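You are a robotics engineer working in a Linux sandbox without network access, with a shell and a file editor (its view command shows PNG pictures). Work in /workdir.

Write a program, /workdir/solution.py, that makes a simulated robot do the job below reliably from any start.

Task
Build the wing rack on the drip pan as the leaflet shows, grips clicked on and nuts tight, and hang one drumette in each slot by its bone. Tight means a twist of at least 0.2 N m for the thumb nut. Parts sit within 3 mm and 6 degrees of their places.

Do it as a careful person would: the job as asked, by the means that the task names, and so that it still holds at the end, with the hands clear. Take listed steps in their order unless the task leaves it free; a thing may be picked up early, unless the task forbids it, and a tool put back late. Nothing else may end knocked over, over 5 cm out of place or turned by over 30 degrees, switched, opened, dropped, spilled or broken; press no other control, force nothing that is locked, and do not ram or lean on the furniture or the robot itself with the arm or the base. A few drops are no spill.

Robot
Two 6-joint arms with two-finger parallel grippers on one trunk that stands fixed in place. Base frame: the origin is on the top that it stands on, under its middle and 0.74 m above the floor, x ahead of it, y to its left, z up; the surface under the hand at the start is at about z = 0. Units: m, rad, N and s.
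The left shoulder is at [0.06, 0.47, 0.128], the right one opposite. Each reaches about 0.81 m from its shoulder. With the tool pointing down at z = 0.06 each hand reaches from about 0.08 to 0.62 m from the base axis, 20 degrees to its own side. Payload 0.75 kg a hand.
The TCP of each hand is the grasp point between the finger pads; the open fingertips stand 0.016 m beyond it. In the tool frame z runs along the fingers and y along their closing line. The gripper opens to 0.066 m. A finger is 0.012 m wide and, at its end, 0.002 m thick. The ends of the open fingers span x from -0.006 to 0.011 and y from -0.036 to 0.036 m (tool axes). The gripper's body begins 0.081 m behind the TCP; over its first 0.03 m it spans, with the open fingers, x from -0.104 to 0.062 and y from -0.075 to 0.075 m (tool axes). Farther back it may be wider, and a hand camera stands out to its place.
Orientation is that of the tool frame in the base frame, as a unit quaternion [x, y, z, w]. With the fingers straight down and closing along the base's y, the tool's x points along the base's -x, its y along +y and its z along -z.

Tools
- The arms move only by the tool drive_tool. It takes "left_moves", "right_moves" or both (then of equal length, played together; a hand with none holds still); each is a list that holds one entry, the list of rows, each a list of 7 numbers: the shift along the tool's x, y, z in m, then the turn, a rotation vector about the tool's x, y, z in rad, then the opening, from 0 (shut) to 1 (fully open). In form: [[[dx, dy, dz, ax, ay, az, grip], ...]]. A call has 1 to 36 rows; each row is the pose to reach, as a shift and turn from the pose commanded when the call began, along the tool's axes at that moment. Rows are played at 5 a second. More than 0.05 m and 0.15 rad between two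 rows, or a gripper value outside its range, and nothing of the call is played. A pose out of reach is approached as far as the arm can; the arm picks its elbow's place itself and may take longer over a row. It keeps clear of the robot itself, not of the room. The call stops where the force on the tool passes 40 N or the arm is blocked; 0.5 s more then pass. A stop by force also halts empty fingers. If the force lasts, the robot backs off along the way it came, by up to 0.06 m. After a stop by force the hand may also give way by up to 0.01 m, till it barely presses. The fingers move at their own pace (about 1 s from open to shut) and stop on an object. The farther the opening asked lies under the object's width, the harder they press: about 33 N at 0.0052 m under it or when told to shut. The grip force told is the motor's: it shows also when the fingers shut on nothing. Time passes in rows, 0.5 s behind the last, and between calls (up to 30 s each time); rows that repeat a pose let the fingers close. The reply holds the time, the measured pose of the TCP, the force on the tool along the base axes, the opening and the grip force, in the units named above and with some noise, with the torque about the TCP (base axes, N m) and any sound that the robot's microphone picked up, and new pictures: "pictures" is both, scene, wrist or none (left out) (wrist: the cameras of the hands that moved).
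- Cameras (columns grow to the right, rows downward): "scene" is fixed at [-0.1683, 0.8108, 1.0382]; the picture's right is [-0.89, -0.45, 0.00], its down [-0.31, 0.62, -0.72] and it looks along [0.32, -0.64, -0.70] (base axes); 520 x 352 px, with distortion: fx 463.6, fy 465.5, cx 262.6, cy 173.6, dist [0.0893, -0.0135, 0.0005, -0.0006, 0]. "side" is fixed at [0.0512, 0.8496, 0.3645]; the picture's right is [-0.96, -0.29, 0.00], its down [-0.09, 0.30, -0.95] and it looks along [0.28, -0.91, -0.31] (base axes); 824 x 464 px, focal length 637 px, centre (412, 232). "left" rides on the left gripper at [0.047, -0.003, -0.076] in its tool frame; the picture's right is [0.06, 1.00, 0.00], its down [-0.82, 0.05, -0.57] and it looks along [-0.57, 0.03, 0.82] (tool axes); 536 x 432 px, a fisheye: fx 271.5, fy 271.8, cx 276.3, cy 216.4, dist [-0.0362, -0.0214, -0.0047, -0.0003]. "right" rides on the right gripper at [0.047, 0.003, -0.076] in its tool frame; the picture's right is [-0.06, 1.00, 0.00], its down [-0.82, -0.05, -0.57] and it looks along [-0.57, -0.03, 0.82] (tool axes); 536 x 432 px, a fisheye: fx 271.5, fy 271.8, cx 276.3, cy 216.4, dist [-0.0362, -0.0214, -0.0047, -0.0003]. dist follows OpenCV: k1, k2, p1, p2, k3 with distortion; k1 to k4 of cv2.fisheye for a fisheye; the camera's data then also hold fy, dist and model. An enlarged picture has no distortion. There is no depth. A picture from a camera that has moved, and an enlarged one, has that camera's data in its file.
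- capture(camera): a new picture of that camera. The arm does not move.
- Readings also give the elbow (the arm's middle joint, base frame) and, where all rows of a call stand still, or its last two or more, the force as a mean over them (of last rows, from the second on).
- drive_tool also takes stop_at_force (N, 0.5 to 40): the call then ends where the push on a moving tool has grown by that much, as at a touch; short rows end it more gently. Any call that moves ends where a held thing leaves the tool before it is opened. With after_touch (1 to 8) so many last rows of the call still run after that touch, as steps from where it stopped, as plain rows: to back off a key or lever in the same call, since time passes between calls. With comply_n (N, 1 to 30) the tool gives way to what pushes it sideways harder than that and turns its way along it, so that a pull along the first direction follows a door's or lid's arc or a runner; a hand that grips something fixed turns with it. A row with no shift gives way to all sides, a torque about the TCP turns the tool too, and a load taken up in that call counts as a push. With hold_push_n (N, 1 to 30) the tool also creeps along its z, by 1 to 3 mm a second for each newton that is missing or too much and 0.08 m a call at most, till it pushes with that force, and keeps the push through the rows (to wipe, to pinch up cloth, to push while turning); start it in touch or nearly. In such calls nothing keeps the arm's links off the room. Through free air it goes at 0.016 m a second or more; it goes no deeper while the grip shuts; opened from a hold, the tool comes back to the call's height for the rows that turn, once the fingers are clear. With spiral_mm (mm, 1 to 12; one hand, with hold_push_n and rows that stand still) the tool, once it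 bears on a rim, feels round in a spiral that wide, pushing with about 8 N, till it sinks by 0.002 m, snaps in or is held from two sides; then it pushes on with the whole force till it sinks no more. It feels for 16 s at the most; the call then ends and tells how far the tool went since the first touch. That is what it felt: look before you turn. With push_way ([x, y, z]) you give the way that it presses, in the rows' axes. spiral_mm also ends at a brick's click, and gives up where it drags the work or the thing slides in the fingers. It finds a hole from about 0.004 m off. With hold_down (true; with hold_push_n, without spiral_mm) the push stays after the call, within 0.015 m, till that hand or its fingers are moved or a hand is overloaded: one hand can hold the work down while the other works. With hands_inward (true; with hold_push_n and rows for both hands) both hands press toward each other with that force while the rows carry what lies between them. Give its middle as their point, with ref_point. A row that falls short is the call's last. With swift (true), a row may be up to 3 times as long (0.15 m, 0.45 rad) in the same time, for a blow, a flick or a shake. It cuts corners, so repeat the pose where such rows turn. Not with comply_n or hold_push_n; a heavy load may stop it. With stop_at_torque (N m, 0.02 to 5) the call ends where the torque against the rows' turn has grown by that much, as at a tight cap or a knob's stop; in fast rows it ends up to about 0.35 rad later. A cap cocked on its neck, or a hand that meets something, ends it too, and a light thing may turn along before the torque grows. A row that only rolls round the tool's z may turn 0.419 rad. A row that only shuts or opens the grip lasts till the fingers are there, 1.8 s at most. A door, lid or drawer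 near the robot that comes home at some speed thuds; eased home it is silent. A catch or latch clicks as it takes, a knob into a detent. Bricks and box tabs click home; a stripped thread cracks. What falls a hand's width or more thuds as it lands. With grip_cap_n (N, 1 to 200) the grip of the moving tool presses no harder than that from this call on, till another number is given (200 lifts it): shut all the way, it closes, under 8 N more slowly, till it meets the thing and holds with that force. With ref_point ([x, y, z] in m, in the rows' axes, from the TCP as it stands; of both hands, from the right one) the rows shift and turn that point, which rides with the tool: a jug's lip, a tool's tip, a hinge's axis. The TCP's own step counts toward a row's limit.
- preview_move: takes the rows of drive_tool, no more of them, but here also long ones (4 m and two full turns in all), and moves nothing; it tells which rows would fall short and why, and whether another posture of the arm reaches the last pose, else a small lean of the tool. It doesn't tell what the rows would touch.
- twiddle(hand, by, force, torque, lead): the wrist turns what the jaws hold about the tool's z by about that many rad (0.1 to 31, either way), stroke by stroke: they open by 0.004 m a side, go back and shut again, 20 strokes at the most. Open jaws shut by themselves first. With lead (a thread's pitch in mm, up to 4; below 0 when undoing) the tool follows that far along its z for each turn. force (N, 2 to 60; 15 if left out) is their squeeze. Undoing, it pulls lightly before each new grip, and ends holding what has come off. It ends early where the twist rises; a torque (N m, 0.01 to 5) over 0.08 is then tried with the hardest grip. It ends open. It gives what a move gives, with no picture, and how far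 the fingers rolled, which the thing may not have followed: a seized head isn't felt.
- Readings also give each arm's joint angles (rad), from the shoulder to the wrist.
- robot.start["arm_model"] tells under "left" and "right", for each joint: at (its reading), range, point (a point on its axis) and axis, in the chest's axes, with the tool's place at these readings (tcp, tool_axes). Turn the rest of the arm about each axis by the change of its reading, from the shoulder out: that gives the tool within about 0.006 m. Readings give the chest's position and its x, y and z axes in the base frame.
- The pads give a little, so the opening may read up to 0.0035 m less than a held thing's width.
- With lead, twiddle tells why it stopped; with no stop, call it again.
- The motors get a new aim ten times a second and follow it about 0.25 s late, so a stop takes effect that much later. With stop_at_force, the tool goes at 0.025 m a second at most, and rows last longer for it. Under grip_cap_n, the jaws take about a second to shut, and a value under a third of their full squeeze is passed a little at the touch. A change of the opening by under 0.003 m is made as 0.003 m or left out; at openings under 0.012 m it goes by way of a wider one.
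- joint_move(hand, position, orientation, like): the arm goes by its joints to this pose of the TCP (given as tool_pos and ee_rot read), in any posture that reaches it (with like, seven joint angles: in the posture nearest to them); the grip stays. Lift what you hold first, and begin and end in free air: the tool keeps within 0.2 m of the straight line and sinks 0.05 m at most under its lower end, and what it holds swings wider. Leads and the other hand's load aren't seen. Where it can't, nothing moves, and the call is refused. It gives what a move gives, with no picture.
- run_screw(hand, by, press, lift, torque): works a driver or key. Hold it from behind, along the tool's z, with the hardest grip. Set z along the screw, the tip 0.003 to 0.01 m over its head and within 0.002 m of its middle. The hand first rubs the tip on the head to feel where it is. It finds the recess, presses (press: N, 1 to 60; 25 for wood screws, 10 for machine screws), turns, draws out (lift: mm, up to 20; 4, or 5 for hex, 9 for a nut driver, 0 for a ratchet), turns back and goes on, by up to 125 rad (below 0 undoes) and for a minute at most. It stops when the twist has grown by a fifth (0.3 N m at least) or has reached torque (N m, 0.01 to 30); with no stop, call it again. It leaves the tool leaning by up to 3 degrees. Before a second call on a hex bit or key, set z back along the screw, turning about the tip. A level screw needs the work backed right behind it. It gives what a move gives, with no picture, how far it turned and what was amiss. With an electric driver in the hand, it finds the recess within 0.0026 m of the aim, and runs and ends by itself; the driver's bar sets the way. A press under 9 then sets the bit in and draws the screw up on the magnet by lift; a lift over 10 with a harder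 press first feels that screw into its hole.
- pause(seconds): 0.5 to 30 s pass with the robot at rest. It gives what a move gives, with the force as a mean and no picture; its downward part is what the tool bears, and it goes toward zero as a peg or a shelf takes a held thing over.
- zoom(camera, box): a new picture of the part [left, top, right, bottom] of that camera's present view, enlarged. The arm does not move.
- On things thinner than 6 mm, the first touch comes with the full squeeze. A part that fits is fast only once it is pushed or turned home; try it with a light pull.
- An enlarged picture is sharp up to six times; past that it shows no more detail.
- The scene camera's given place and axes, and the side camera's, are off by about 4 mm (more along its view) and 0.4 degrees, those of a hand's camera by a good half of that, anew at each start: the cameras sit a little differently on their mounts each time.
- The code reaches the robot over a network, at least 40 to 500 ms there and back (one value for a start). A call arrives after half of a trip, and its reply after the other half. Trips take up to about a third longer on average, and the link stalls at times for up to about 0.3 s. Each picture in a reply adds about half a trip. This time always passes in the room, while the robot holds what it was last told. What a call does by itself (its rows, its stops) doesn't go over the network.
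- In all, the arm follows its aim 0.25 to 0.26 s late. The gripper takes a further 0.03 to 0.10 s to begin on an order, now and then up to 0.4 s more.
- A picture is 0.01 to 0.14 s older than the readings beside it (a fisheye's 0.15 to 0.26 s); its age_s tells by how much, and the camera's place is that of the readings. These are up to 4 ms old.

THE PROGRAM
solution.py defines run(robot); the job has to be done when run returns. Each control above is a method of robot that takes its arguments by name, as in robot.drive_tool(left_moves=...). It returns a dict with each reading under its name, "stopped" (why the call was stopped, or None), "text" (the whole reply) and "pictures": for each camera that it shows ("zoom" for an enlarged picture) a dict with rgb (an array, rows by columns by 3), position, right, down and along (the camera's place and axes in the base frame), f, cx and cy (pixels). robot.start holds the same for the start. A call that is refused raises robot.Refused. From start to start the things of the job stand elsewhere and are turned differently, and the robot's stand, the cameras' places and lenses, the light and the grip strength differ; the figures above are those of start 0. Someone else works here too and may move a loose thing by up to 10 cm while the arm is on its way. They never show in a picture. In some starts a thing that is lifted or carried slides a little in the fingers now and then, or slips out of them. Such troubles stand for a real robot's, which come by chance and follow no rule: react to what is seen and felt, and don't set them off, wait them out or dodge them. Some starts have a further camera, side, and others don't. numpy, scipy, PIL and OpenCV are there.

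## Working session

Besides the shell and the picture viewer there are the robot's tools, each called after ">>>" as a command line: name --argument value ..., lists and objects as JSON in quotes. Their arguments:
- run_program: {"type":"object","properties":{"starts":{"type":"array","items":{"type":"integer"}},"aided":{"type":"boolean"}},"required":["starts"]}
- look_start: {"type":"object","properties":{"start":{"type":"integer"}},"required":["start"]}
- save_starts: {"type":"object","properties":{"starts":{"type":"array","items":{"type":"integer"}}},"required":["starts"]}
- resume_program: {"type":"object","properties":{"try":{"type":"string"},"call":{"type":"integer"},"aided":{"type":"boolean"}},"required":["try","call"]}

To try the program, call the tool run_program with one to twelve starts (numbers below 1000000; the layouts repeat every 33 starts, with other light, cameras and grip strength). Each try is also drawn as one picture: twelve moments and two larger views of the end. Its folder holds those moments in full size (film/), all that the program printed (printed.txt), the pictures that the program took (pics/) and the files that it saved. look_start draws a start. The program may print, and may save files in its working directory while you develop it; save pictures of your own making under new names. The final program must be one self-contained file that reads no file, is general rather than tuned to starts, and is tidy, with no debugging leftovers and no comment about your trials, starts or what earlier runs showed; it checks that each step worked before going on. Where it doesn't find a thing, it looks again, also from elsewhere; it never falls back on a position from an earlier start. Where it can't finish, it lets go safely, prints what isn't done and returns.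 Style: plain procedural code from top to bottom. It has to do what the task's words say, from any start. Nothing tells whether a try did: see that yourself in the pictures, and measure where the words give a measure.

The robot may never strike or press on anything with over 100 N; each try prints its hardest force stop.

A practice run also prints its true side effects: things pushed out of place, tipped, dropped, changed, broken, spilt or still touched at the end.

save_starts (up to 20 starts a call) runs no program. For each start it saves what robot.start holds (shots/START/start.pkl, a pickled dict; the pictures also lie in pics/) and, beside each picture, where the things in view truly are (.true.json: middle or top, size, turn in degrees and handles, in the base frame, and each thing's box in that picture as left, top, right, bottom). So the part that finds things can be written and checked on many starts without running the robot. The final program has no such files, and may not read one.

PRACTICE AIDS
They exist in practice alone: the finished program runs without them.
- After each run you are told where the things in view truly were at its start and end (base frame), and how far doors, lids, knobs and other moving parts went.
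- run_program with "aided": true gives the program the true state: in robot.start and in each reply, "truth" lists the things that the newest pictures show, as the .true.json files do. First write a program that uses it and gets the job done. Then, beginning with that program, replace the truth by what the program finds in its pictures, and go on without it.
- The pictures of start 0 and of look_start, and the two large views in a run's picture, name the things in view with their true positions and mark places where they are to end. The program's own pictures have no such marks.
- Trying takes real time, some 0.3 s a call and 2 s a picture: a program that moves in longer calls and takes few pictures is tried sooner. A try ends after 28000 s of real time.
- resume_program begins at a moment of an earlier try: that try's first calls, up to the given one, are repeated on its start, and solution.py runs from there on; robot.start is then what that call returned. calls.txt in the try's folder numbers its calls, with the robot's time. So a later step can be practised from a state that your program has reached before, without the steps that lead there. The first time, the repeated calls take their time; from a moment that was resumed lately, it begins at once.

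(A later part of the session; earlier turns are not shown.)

>>> run_program --starts '[174,185,186,187,188,190,191,192,193]'

```text
start 174: the program ran to its end; ended at 2474 s after 1557 calls; force stops 1, the hardest at 40 N; side effects: none; picture: runs/039_start174/film.png
truly, at the start (base frame, m): drip pan middle [0.264, 0.07, 0.019], turned -89.0 degrees; steam cup middle [0.042, -0.122, 0.014], turned 37.0 degrees; rack post middle [0.313, -0.135, 0.07], turned -90.0 degrees; rack post middle [0.401, -0.135, 0.07], turned -90.0 degrees; slotted rack plate middle [0.271, 0.281, 0.03], turned -89.0 degrees; glazed drumette middle [0.241, 0.505, 0.047], turned 72.0 degrees; glazed drumette middle [0.221, 0.445, 0.047], turned 139.0 degrees; glazed drumette middle [0.303, 0.484, 0.047], turned -154.0 degrees; glazed drumette middle [0.285, 0.424, 0.047], turned -87.0 degrees; glazed drumette middle [0.367, 0.464, 0.047], turned -20.0 degrees; glazed drumette middle [0.348, 0.405, 0.047], turned 47.0 degrees; glazed drumette middle [0.147, -0.258, 0.047], turned 112.0 degrees; glazed drumette middle [0.138, -0.32, 0.047], turned 179.0 degrees; glazed drumette middle [0.213, -0.269, 0.047], turned -114.0 degrees; glazed drumette middle [0.204, -0.33, 0.047], turned -47.0 degrees; glazed drumette middle [0.279, -0.278, 0.047], turned 20.0 degrees
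truly, at the end (base frame, m): drip pan middle [0.237, 0.057, 0.019], turned -92.0 degrees; steam cup middle [0.238, 0.058, 0.018], turned 66.0 degrees; rack post middle [0.101, 0.063, 0.066], turned -91.0 degrees; rack post middle [0.372, 0.052, 0.066], turned -3.0 degrees; slotted rack plate middle [0.236, 0.058, 0.121], turned -92.0 degrees; glazed drumette middle [0.241, 0.505, 0.047], turned 72.0 degrees; glazed drumette middle [0.221, 0.445, 0.047], turned 139.0 degrees; glazed drumette middle [0.303, 0.484, 0.047], turned -154.0 degrees; glazed drumette middle [0.342, 0.073, 0.018], turned 175.0 degrees; glazed drumette middle [0.368, 0.463, 0.047], turned -19.0 degrees; glazed drumette middle [0.348, 0.405, 0.047], turned 47.0 degrees; glazed drumette middle [0.147, -0.258, 0.047], turned 112.0 degrees; glazed drumette middle [0.138, -0.32, 0.047], turned 179.0 degrees; glazed drumette middle [0.213, -0.269, 0.047], turned -114.0 degrees; glazed drumette middle [0.204, -0.33, 0.047], turned -47.0 degrees; glazed drumette middle [0.279, -0.278, 0.047], turned 20.0 degrees
FAILED left drumette 1
FAILED left drumette 2
FAILED left drumette 3
FAILED left drumette 4
FAILED left drumette 5
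FAILED left drumette 6

start 185: the program ran to its end; ended at 3383 s after 1805 calls; force stops 0; side effects: none; picture: runs/039_start185/film.png
truly, at the start (base frame, m): drip pan middle [0.374, 0.023, 0.019], turned -92.0 degrees; steam cup middle [0.499, -0.38, 0.014], turned 43.0 degrees; rack post middle [0.305, -0.171, 0.07], turned -93.0 degrees; rack post middle [0.393, -0.176, 0.07], turned -93.0 degrees; slotted rack plate middle [0.373, 0.205, 0.03], turned -90.0 degrees; glazed drumette middle [0.289, 0.43, 0.047], turned 76.0 degrees; glazed drumette middle [0.273, 0.37, 0.047], turned 143.0 degrees; glazed drumette middle [0.352, 0.414, 0.047], turned -150.0 degrees; glazed drumette middle [0.338, 0.353, 0.047], turned -83.0 degrees; glazed drumette middle [0.417, 0.398, 0.047], turned -16.0 degrees; glazed drumette middle [0.402, 0.338, 0.047], turned 51.0 degrees; glazed drumette middle [0.272, -0.308, 0.047], turned 121.0 degrees; glazed drumette middle [0.272, -0.371, 0.047], turned -172.0 degrees; glazed drumette middle [0.338, -0.309, 0.047], turned -105.0 degrees; glazed drumette middle [0.339, -0.371, 0.047], turned -38.0 degrees; glazed drumette middle [0.405, -0.309, 0.047], turned 29.0 degrees
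truly, at the end (base frame, m): drip pan middle [0.257, 0.025, 0.019], turned -82.0 degrees; steam cup middle [0.257, 0.024, 0.018], turned 110.0 degrees; rack post middle [0.122, 0.006, 0.066], turned -82.0 degrees; rack post middle [0.391, 0.046, 0.066], turned 8.0 degrees; slotted rack plate middle [0.257, 0.029, 0.122], turned -82.0 degrees; glazed drumette middle [0.234, 0.052, 0.086], turned 4.0 degrees; glazed drumette middle [0.275, 0.059, 0.086], turned 68.0 degrees; glazed drumette middle [0.191, 0.046, 0.086], turned 126.0 degrees; glazed drumette middle [0.315, 0.065, 0.086], turned -137.0 degrees; glazed drumette middle [0.15, 0.04, 0.086], turned -82.0 degrees; glazed drumette middle [0.358, 0.071, 0.086], turned -11.0 degrees; glazed drumette middle [0.272, -0.308, 0.047], turned 121.0 degrees; glazed drumette middle [0.272, -0.371, 0.047], turned -172.0 degrees; glazed drumette middle [0.365, 0.008, 0.091], turned -82.0 degrees; glazed drumette middle [0.339, -0.371, 0.047], turned -38.0 degrees; glazed drumette middle [0.325, 0.019, 0.018], turned -12.0 degrees
FAILED right drumette 2
FAILED right drumette 3
FAILED right drumette 4
FAILED right drumette 5
FAILED right drumette 6

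start 186: the program ran to its end; ended at 930 s after 402 calls; force stops 0; side effects: none; picture: runs/039_start186/film.png
truly, at the start (base frame, m): drip pan middle [0.359, 0.068, 0.019], turned -90.0 degrees; steam cup middle [0.336, -0.435, 0.014], turned 117.0 degrees; rack post middle [0.345, -0.125, 0.07], turned -90.0 degrees; rack post middle [0.433, -0.125, 0.07], turned -90.0 degrees; slotted rack plate middle [0.297, 0.261, 0.03], turned -93.0 degrees; glazed drumette middle [0.242, 0.46, 0.047], turned 103.0 degrees; glazed drumette middle [0.255, 0.399, 0.047], turned 170.0 degrees; glazed drumette middle [0.306, 0.473, 0.047], turned -123.0 degrees; glazed drumette middle [0.321, 0.413, 0.047], turned -56.0 degrees; glazed drumette middle [0.372, 0.489, 0.047], turned 11.0 degrees; glazed drumette middle [0.385, 0.429, 0.047], turned 78.0 degrees; glazed drumette middle [0.262, -0.256, 0.047], turned 124.0 degrees; glazed drumette middle [0.265, -0.318, 0.047], turned -169.0 degrees; glazed drumette middle [0.328, -0.254, 0.047], turned -102.0 degrees; glazed drumette middle [0.332, -0.315, 0.047], turned -35.0 degrees; glazed drumette middle [0.395, -0.249, 0.047], turned 32.0 degrees
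truly, at the end (base frame, m): drip pan middle [0.359, 0.068, 0.019], turned -90.0 degrees; steam cup middle [0.357, -0.291, 0.027], turned 170.0 degrees; rack post middle [0.345, -0.125, 0.07], turned -90.0 degrees; rack post middle [0.433, -0.125, 0.07], turned -90.0 degrees; slotted rack plate middle [0.297, 0.261, 0.03], turned -93.0 degrees; glazed drumette middle [0.242, 0.46, 0.047], turned 103.0 degrees; glazed drumette middle [0.255, 0.399, 0.047], turned 170.0 degrees; glazed drumette middle [0.306, 0.473, 0.047], turned -123.0 degrees; glazed drumette middle [0.321, 0.413, 0.047], turned -56.0 degrees; glazed drumette middle [0.372, 0.489, 0.047], turned 11.0 degrees; glazed drumette middle [0.385, 0.429, 0.047], turned 78.0 degrees; glazed drumette middle [0.262, -0.256, 0.047], turned 124.0 degrees; glazed drumette middle [0.265, -0.318, 0.047], turned -169.0 degrees; glazed drumette middle [0.328, -0.253, 0.047], turned -102.0 degrees; glazed drumette middle [0.331, -0.32, 0.047], turned -32.0 degrees; glazed drumette middle [0.395, -0.249, 0.047], turned 32.0 degrees
FAILED steam cup

start 187: the program ran to its end; ended at 2957 s after 1704 calls; force stops 0; side effects: none; picture: runs/039_start187/film.png
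truly, at the start (base frame, m): drip pan middle [0.275, 0.048, 0.019], turned -90.0 degrees; steam cup middle [0.209, -0.45, 0.014], turned 69.0 degrees; rack post middle [0.363, -0.135, 0.07], turned -90.0 degrees; rack post middle [0.451, -0.135, 0.07], turned -90.0 degrees; slotted rack plate middle [0.271, 0.253, 0.03], turned -84.0 degrees; glazed drumette middle [0.333, 0.455, 0.047], turned 86.0 degrees; glazed drumette middle [0.328, 0.393, 0.047], turned 153.0 degrees; glazed drumette middle [0.398, 0.449, 0.047], turned -140.0 degrees; glazed drumette middle [0.394, 0.387, 0.047], turned -73.0 degrees; glazed drumette middle [0.465, 0.444, 0.047], turned -6.0 degrees; glazed drumette middle [0.46, 0.383, 0.047], turned 61.0 degrees; glazed drumette middle [0.216, -0.264, 0.047], turned 123.0 degrees; glazed drumette middle [0.217, -0.326, 0.047], turned -170.0 degrees; glazed drumette middle [0.282, -0.263, 0.047], turned -103.0 degrees; glazed drumette middle [0.284, -0.325, 0.047], turned -36.0 degrees; glazed drumette middle [0.348, -0.26, 0.047], turned 31.0 degrees
truly, at the end (base frame, m): drip pan middle [0.255, 0.066, 0.019], turned -92.0 degrees; steam cup middle [0.256, 0.066, 0.018], turned -22.0 degrees; rack post middle [0.39, 0.062, 0.066], turned -92.0 degrees; rack post middle [0.118, 0.07, 0.066], turned -2.0 degrees; slotted rack plate middle [0.254, 0.067, 0.121], turned -92.0 degrees; glazed drumette middle [0.151, 0.098, 0.088], turned -35.0 degrees; glazed drumette middle [0.277, 0.097, 0.088], turned 61.0 degrees; glazed drumette middle [0.233, 0.097, 0.088], turned 146.0 degrees; glazed drumette middle [0.358, 0.092, 0.088], turned -151.0 degrees; glazed drumette middle [0.192, 0.096, 0.088], turned -93.0 degrees; glazed drumette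 middle [0.317, 0.093, 0.088], turned -35.0 degrees; glazed drumette middle [0.316, 0.036, 0.088], turned 83.0 degrees; glazed drumette middle [0.217, -0.326, 0.047], turned -170.0 degrees; glazed drumette middle [0.29, -0.306, 0.019], turned 158.0 degrees; glazed drumette middle [0.191, 0.038, 0.088], turned 57.0 degrees; glazed drumette middle [0.275, 0.02, 0.088], turned 65.0 degrees
FAILED right drumette 1
FAILED right drumette 3
FAILED right drumette 6

start 188: the program ran to its end; ended at 596 s after 297 calls; force stops 0; side effects: none; picture: runs/039_start188/film.png
truly, at the start (base frame, m): drip pan middle [0.35, -0.074, 0.019], turned -90.0 degrees; steam cup middle [0.177, -0.571, 0.014], turned 148.0 degrees; rack post middle [0.388, -0.272, 0.07], turned -87.0 degrees; rack post middle [0.475, -0.267, 0.07], turned -87.0 degrees; slotted rack plate middle [0.372, 0.124, 0.03], turned -91.0 degrees; glazed drumette middle [0.348, 0.311, 0.047], turned 86.0 degrees; glazed drumette middle [0.343, 0.249, 0.047], turned 153.0 degrees; glazed drumette middle [0.414, 0.306, 0.047], turned -140.0 degrees; glazed drumette middle [0.41, 0.244, 0.047], turned -73.0 degrees; glazed drumette middle [0.48, 0.301, 0.047], turned -6.0 degrees; glazed drumette middle [0.476, 0.24, 0.047], turned 61.0 degrees; glazed drumette middle [0.286, -0.396, 0.047], turned 122.0 degrees; glazed drumette middle [0.286, -0.459, 0.047], turned -171.0 degrees; glazed drumette middle [0.352, -0.397, 0.047], turned -104.0 degrees; glazed drumette middle [0.353, -0.459, 0.047], turned -37.0 degrees; glazed drumette middle [0.419, -0.395, 0.047], turned 30.0 degrees
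truly, at the end (base frame, m): drip pan middle [0.35, -0.079, 0.019], turned -90.0 degrees; steam cup middle [0.196, -0.558, 0.014], turned 147.0 degrees; rack post middle [0.388, -0.272, 0.07], turned -87.0 degrees; rack post middle [0.475, -0.267, 0.07], turned -87.0 degrees; slotted rack plate middle [0.372, 0.124, 0.03], turned -91.0 degrees; glazed drumette middle [0.348, 0.311, 0.047], turned 86.0 degrees; glazed drumette middle [0.343, 0.249, 0.047], turned 153.0 degrees; glazed drumette middle [0.414, 0.306, 0.047], turned -140.0 degrees; glazed drumette middle [0.41, 0.244, 0.047], turned -73.0 degrees; glazed drumette middle [0.48, 0.301, 0.047], turned -6.0 degrees; glazed drumette middle [0.476, 0.24, 0.047], turned 61.0 degrees; glazed drumette middle [0.286, -0.396, 0.047], turned 122.0 degrees; glazed drumette middle [0.286, -0.459, 0.047], turned -171.0 degrees; glazed drumette middle [0.352, -0.397, 0.047], turned -104.0 degrees; glazed drumette middle [0.353, -0.459, 0.047], turned -37.0 degrees; glazed drumette middle [0.419, -0.395, 0.047], turned 30.0 degrees
FAILED steam cup

start 190: the program ran to its end; ended at 1107 s after 455 calls; force stops 0; side effects: none; picture: runs/039_start190/film.png
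truly, at the start (base frame, m): drip pan middle [0.37, -0.032, 0.019], turned -90.0 degrees; steam cup middle [0.159, -0.185, 0.014], turned -128.0 degrees; rack post middle [0.417, -0.231, 0.07], turned -89.0 degrees; rack post middle [0.505, -0.229, 0.07], turned -89.0 degrees; slotted rack plate middle [0.356, 0.15, 0.03], turned -91.0 degrees; glazed drumette middle [0.175, 0.358, 0.047], turned 82.0 degrees; glazed drumette middle [0.165, 0.296, 0.047], turned 149.0 degrees; glazed drumette middle [0.239, 0.348, 0.047], turned -144.0 degrees; glazed drumette middle [0.231, 0.286, 0.047], turned -77.0 degrees; glazed drumette middle [0.306, 0.339, 0.047], turned -10.0 degrees; glazed drumette middle [0.297, 0.278, 0.047], turned 57.0 degrees; glazed drumette middle [0.276, -0.416, 0.047], turned 129.0 degrees; glazed drumette middle [0.284, -0.478, 0.047], turned -164.0 degrees; glazed drumette middle [0.342, -0.408, 0.047], turned -97.0 degrees; glazed drumette middle [0.351, -0.469, 0.047], turned -30.0 degrees; glazed drumette middle [0.408, -0.398, 0.047], turned 37.0 degrees
truly, at the end (base frame, m): drip pan middle [0.259, -0.049, 0.019], turned -88.0 degrees; steam cup middle [0.259, -0.049, 0.018], turned -125.0 degrees; rack post middle [0.123, -0.054, 0.066], turned 2.0 degrees; rack post middle [0.396, -0.043, 0.066], turned 2.0 degrees; slotted rack plate middle [0.289, -0.05, 0.083], turned -86.0 degrees; glazed drumette middle [0.175, 0.358, 0.047], turned 82.0 degrees; glazed drumette middle [0.165, 0.296, 0.047], turned 149.0 degrees; glazed drumette middle [0.239, 0.348, 0.047], turned -144.0 degrees; glazed drumette middle [0.231, 0.286, 0.047], turned -77.0 degrees; glazed drumette middle [0.306, 0.339, 0.047], turned -10.0 degrees; glazed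 drumette middle [0.297, 0.278, 0.047], turned 57.0 degrees; glazed drumette middle [0.276, -0.416, 0.047], turned 129.0 degrees; glazed drumette middle [0.284, -0.478, 0.047], turned -164.0 degrees; glazed drumette middle [0.342, -0.408, 0.047], turned -97.0 degrees; glazed drumette middle [0.351, -0.469, 0.047], turned -30.0 degrees; glazed drumette middle [0.408, -0.398, 0.047], turned 37.0 degrees
FAILED plate

start 191: the program ran to its end; ended at 813 s after 361 calls; force stops 0; side effects: none; picture: runs/039_start191/film.png
truly, at the start (base frame, m): drip pan middle [0.345, 0.074, 0.019], turned -89.0 degrees; steam cup middle [0.128, -0.006, 0.014], turned -38.0 degrees; rack post middle [0.413, -0.135, 0.07], turned -90.0 degrees; rack post middle [0.501, -0.135, 0.07], turned -90.0 degrees; slotted rack plate middle [0.373, 0.255, 0.03], turned -90.0 degrees; glazed drumette middle [0.223, 0.473, 0.047], turned 81.0 degrees; glazed drumette middle [0.213, 0.411, 0.047], turned 148.0 degrees; glazed drumette middle [0.287, 0.462, 0.047], turned -145.0 degrees; glazed drumette middle [0.278, 0.4, 0.047], turned -78.0 degrees; glazed drumette middle [0.354, 0.452, 0.047], turned -11.0 degrees; glazed drumette middle [0.344, 0.391, 0.047], turned 56.0 degrees; glazed drumette middle [0.255, -0.276, 0.047], turned 126.0 degrees; glazed drumette middle [0.261, -0.338, 0.047], turned -167.0 degrees; glazed drumette middle [0.321, -0.271, 0.047], turned -100.0 degrees; glazed drumette middle [0.327, -0.333, 0.047], turned -33.0 degrees; glazed drumette middle [0.387, -0.264, 0.047], turned 34.0 degrees
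truly, at the end (base frame, m): drip pan middle [0.228, 0.092, 0.019], turned -88.0 degrees; steam cup middle [0.229, 0.092, 0.018], turned -5.0 degrees; rack post middle [0.37, -0.106, 0.07], turned -79.0 degrees; rack post middle [0.451, -0.22, 0.062], turned -59.0 degrees; slotted rack plate middle [0.373, 0.255, 0.03], turned -90.0 degrees; glazed drumette middle [0.223, 0.473, 0.047], turned 81.0 degrees; glazed drumette middle [0.213, 0.411, 0.047], turned 148.0 degrees; glazed drumette middle [0.287, 0.462, 0.047], turned -145.0 degrees; glazed drumette middle [0.278, 0.4, 0.047], turned -78.0 degrees; glazed drumette middle [0.354, 0.452, 0.047], turned -11.0 degrees; glazed drumette middle [0.344, 0.391, 0.047], turned 56.0 degrees; glazed drumette middle [0.255, -0.276, 0.047], turned 126.0 degrees; glazed drumette middle [0.261, -0.338, 0.047], turned -167.0 degrees; glazed drumette middle [0.321, -0.271, 0.047], turned -100.0 degrees; glazed drumette middle [0.327, -0.333, 0.047], turned -33.0 degrees; glazed drumette middle [0.387, -0.264, 0.047], turned 34.0 degrees
FAILED post 1

start 192: the program ran to its end; ended at 2282 s after 1239 calls; force stops 2, the hardest at 43 N; side effects: none; picture: runs/039_start192/film.png
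truly, at the start (base frame, m): drip pan middle [0.375, 0.008, 0.019], turned -91.0 degrees; steam cup middle [0.396, -0.47, 0.014], turned 149.0 degrees; rack post middle [0.413, -0.185, 0.07], turned -90.0 degrees; rack post middle [0.501, -0.185, 0.07], turned -90.0 degrees; slotted rack plate middle [0.359, 0.194, 0.03], turned -89.0 degrees; glazed drumette middle [0.325, 0.388, 0.047], turned 107.0 degrees; glazed drumette middle [0.342, 0.328, 0.047], turned 174.0 degrees; glazed drumette middle [0.388, 0.405, 0.047], turned -119.0 degrees; glazed drumette middle [0.406, 0.346, 0.047], turned -52.0 degrees; glazed drumette middle [0.452, 0.425, 0.047], turned 15.0 degrees; glazed drumette middle [0.469, 0.366, 0.047], turned 82.0 degrees; glazed drumette middle [0.283, -0.296, 0.047], turned 118.0 degrees; glazed drumette middle [0.28, -0.359, 0.047], turned -175.0 degrees; glazed drumette middle [0.349, -0.3, 0.047], turned -108.0 degrees; glazed drumette middle [0.347, -0.362, 0.047], turned -41.0 degrees; glazed drumette middle [0.416, -0.303, 0.047], turned 26.0 degrees
truly, at the end (base frame, m): drip pan middle [0.256, 0.016, 0.019], turned -82.0 degrees; steam cup middle [0.255, 0.015, 0.018], turned -111.0 degrees; rack post middle [0.39, 0.034, 0.066], turned 8.0 degrees; rack post middle [0.121, -0.003, 0.066], turned -82.0 degrees; slotted rack plate middle [0.257, 0.017, 0.121], turned -82.0 degrees; glazed drumette middle [0.273, 0.048, 0.088], turned 40.0 degrees; glazed drumette middle [0.357, 0.059, 0.088], turned 123.0 degrees; glazed drumette middle [0.207, 0.02, 0.018], turned -170.0 degrees; glazed drumette middle [0.314, 0.053, 0.088], turned -107.0 degrees; glazed drumette middle [0.189, 0.036, 0.088], turned 174.0 degrees; glazed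 drumette middle [0.148, 0.031, 0.088], turned 127.0 degrees; glazed drumette middle [0.321, -0.005, 0.088], turned 136.0 degrees; glazed drumette middle [0.28, -0.012, 0.088], turned -113.0 degrees; glazed drumette middle [0.38, -0.118, 0.017], turned -171.0 degrees; glazed drumette middle [0.156, -0.027, 0.088], turned 70.0 degrees; glazed drumette middle [0.239, -0.015, 0.088], turned 96.0 degrees
FAILED left drumette 4
FAILED right drumette 1

start 193: the program ran to its end; ended at 792 s after 385 calls; force stops 0; side effects: none; picture: runs/039_start193/film.png
truly, at the start (base frame, m): drip pan middle [0.373, 0.06, 0.019], turned -90.0 degrees; steam cup middle [0.16, 0.109, 0.014], turned -6.0 degrees; rack post middle [0.413, -0.135, 0.07], turned -90.0 degrees; rack post middle [0.501, -0.135, 0.07], turned -90.0 degrees; slotted rack plate middle [0.342, 0.263, 0.03], turned -92.0 degrees; glazed drumette middle [0.268, 0.481, 0.047], turned 76.0 degrees; glazed drumette middle [0.252, 0.421, 0.047], turned 143.0 degrees; glazed drumette middle [0.332, 0.464, 0.047], turned -150.0 degrees; glazed drumette middle [0.317, 0.404, 0.047], turned -83.0 degrees; glazed drumette middle [0.397, 0.448, 0.047], turned -16.0 degrees; glazed drumette middle [0.381, 0.388, 0.047], turned 51.0 degrees; glazed drumette middle [0.225, -0.312, 0.047], turned 135.0 degrees; glazed drumette middle [0.239, -0.373, 0.047], turned -158.0 degrees; glazed drumette middle [0.29, -0.297, 0.047], turned -91.0 degrees; glazed drumette middle [0.305, -0.357, 0.047], turned -24.0 degrees; glazed drumette middle [0.354, -0.281, 0.047], turned 43.0 degrees
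truly, at the end (base frame, m): drip pan middle [0.247, 0.063, 0.019], turned -93.0 degrees; steam cup middle [0.247, 0.064, 0.018], turned -21.0 degrees; rack post middle [0.111, 0.07, 0.066], turned -3.0 degrees; rack post middle [0.383, 0.055, 0.066], turned -93.0 degrees; slotted rack plate middle [0.247, 0.063, 0.121], turned -93.0 degrees; glazed drumette middle [0.268, 0.481, 0.047], turned 76.0 degrees; glazed drumette middle [0.252, 0.421, 0.047], turned 143.0 degrees; glazed drumette middle [0.332, 0.464, 0.047], turned -150.0 degrees; glazed drumette middle [0.317, 0.404, 0.047], turned -83.0 degrees; glazed drumette middle [0.397, 0.448, 0.047], turned -16.0 degrees; glazed drumette middle [0.381, 0.388, 0.047], turned 51.0 degrees; glazed drumette middle [0.225, -0.312, 0.047], turned 135.0 degrees; glazed drumette middle [0.239, -0.373, 0.047], turned -158.0 degrees; glazed drumette middle [0.29, -0.297, 0.047], turned -91.0 degrees; glazed drumette middle [0.305, -0.357, 0.047], turned -24.0 degrees; glazed drumette middle [0.354, -0.281, 0.047], turned 43.0 degrees
FAILED nut 1
```

```bash
cd /workdir; wc -l src/*.py x.py; cat build.sh; ls runs | tail -30; python sm.py 039 | head -150
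```

```text
   322 src/10_base.py
   232 src/20_shapes.py
   266 src/30_vision.py
   302 src/40_motion.py
    23 src/45_setup.py
   433 src/50_find.py
   445 src/60_handle.py
   288 src/70_job.py
    64 src/80_main.py
   117 src/90_dev.py
    86 x.py
  2578 total
#!/bin/bash
# build.sh [dev] : joins src into solution.py
cd /workdir
{ for f in src/[0-8]*.py; do cat $f; printf '\n\n'; done; [ "$1" = dev ] && cat src/90_dev.py; [ -n "$2" ] && cat $2; } > solution.py
python -m py_compile solution.py && wc -l solution.py
037_start133
037_start134
037_start135
037_start136
037_start137
037_start139
037_start148
037_start149
037_start150
037_start156
038_start171
038_start173
038_start174
038_start175
038_start176
038_start177
038_start178
038_start179
038_start180
038_start184
039_start174
039_start185
039_start186
039_start187
039_start188
039_start190
039_start191
039_start192
039_start193
off0
174(L9) F33 grip1:t1e1S grip2:t2e1S cup:t1e1 pan:t1 post1:t1e1 post2:t1e2 plate:t1e1 nut1:t1e1 nut2:t2e1 leftd1:t1RRRRRRRRRRRRRRRRR !injected drop!a drumette is not to be seen!a drumette is not to be seen!a drumette is not to be seen leftd2:t6 !a drumette is not where it was!a drumette is not where it was!a drumette is not where it was!a drumette is not where it was!a drumette is not where it was!a drumette is not where it was leftd3:t6 !a drumette is not where it was!a drumette is not where it was!a drumette is not where it was!a drumette is not where it was!a drumette is not where it was!a drumette is not where it was leftd4:t6 !a drumette is not where it was!a drumette is not where it was!a drumette is not where it was!a drumette is not where it was!a drumette is not where it was!a drumette is not where it was leftd5:t6R !a drumette is not where it was!a drumette is not where it was!a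 drumette is not where it was!a drumette is not where it was!a drumette is not where it was!a drumette is not where it was leftd6:t5 !a drumette is not where it was!a drumette is not where it was!a drumette is not where it was!a drumette is not where it was!a drumette is not where it was!the left hand was stopped: stopped in row 1 (left hand): the force on the tool passed its limit at 40 N (the readings are from after the stop); the commanded pose is now the measured one  real 3817
185(L20) F28 grip1:t1e1S grip2:t2e1S cup:t1e1 pan:t1 post1:t1e3 post2:t1e1 plate:t1e1 nut1:t1e1 nut2:t2e1 leftd2:t2h1 !injected drop leftd5:t2Rh1 !the drumette does not show between the fingers!injected drop rightd1:t2h2 rightd2:t1RRRRRRRRRRRRRRRRRRRRRR !injected drop!a drumette is not to be seen!a drumette is not to be seen!a drumette is not to be seen rightd3:t4RRRRRRRR !a drumette is not where it was!a drumette is not where it was!a drumette is not where it was!a drumette is not to be seen!a drumette is not where it was rightd4:t1RRRRRRRRRRRR !a drumette is not to be seen!a drumette is not to be seen!a drumette is not where it was!a drumette is not to be seen rightd5:t6RRR !a drumette is not where it was!a drumette is not where it was!a drumette is not where it was!a drumette is not where it was!a drumette is not where it was!a drumette is not where it was rightd6:t6 !a drumette is not where it was!a drumette is not where it was!a drumette is not where it was!a drumette is not where it was!a drumette is not where it was!a drumette is not where it was  real 5431
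186(L21) F33 grip1:t1e3S grip2:t2e1S !injected drop!the right hand was stopped: stopped in row 23 (right hand): the held thing left the tool; the commanded pose is now the measured one cup:t1RRRRRRRRRRRRRRRRR !a cup is not where it was!injected drop!the right hand did not get to where it was sent!a cup is not where it was!a cup is not to be seen  real 1540
187(L22) F32 grip1:t1e1S grip2:t2e1S cup:t5e1 !a cup is not where it was!a cup is not where it was!a cup is not where it was!a cup is not where it was!the right hand did not get to where it was sent pan:t2 post1:t1e1 post2:t1e1 plate:t1e1 nut1:t1e2 nut2:t2e1 leftd1:t1h1 !injected drop leftd3:t3h1 !injected drop!injected drop leftd4:t2h2 leftd5:t2h1 !injected drop leftd6:t3h2 rightd1:t1RRRRRRRRR !injected drop!a drumette is not to be seen!a drumette is not to be seen!a drumette is not to be seen rightd2:t4RRh2 !a drumette is not where it was!a drumette is not where it was rightd3:t5RRR !a drumette is not where it was!injected drop!a drumette is not where it was!injected drop!the right hand did not get to where it was sent!a drumette is not where it was rightd4:t2RRRRRRRRRRh1 !injected drop!a drumette is not where it was rightd6:t0RRRRRRRRRR !no drumette can be taken hold of!a drumette is not to be seen!no drumette can be taken hold of  real 4991
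188(L23) F33 grip1:t1e1S grip2:t4e1S !injected drop!the grip slipped out of the fingers cup:t3 !the right hand did not get to where it was sent!injected drop!a cup is not where it was!the right hand did not get to where it was sent!a cup is not where it was!the right hand did not get to where it was sent  real 978
190(L25) F33 grip1:t1e1S grip2:t2e2S cup:t1e1 pan:t1 post1:t1e1 post2:t1e1 plate:t2e1RRR !injected drop!a plate is not to be seen!a plate is not to be seen!a plate is not where it was  real 2810
191(L26) F33 grip1:t1e1S grip2:t3e1S !injected drop cup:t1e1 pan:t1 post1:t6RRR !injected drop!injected drop!a post is not where it was!a post is not where it was!the left hand did not get to where it was sent!a pan is not where it was  real 1382
192(L27) F33 grip1:t1e1S grip2:t2e1SR !a grip is not where it was cup:t1e1 pan:t1 post1:t1e1 post2:t1e1J plate:t1e1J nut1:t1e1 nut2:t2e1 leftd1:t1 !injected drop leftd4:t1RRRRRRRRRRRRR !injected drop!a drumette is not to be seen!a drumette is not to be seen!a drumette is not to be seen leftd5:t4RRRRh1 !injected drop!injected drop leftd6:t4h2 rightd1:t1RR !injected drop!the right hand did not get to where it was sent!the right hand did not get to where it was sent!the right hand did not get to where it was sent!the right hand did not get to where it was sent!the right hand did not get to where it was sent rightd2:t2h2 rightd4:t3h1 !injected drop!the right hand was stopped: stopped in row 3 (right hand): the force on the tool passed its limit at 42 N (the readings are from after the stop); the commanded pose is now the measured one!the right hand was stopped: stopped in row 5 (right hand): the force on the tool passed its limit at 43 N (the readings are from after the stop); the commanded pose is now the measured one rightd6:t2h1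 !injected drop  real 4159
193(L28) F33 grip1:t1e1S grip2:t3e1S !injected drop cup:t2e1 !injected drop pan:t1 post1:t1e1 post2:t2e1 !injected drop plate:t1e1 nut1:t0 !the right hand did not get to where it was sent!the right hand did not get to where it was sent!the right hand did not get to where it was sent!the right hand did not get to where it was sent!the right hand did not get to where it was sent!the right hand did not get to where it was sent  real 1264
```

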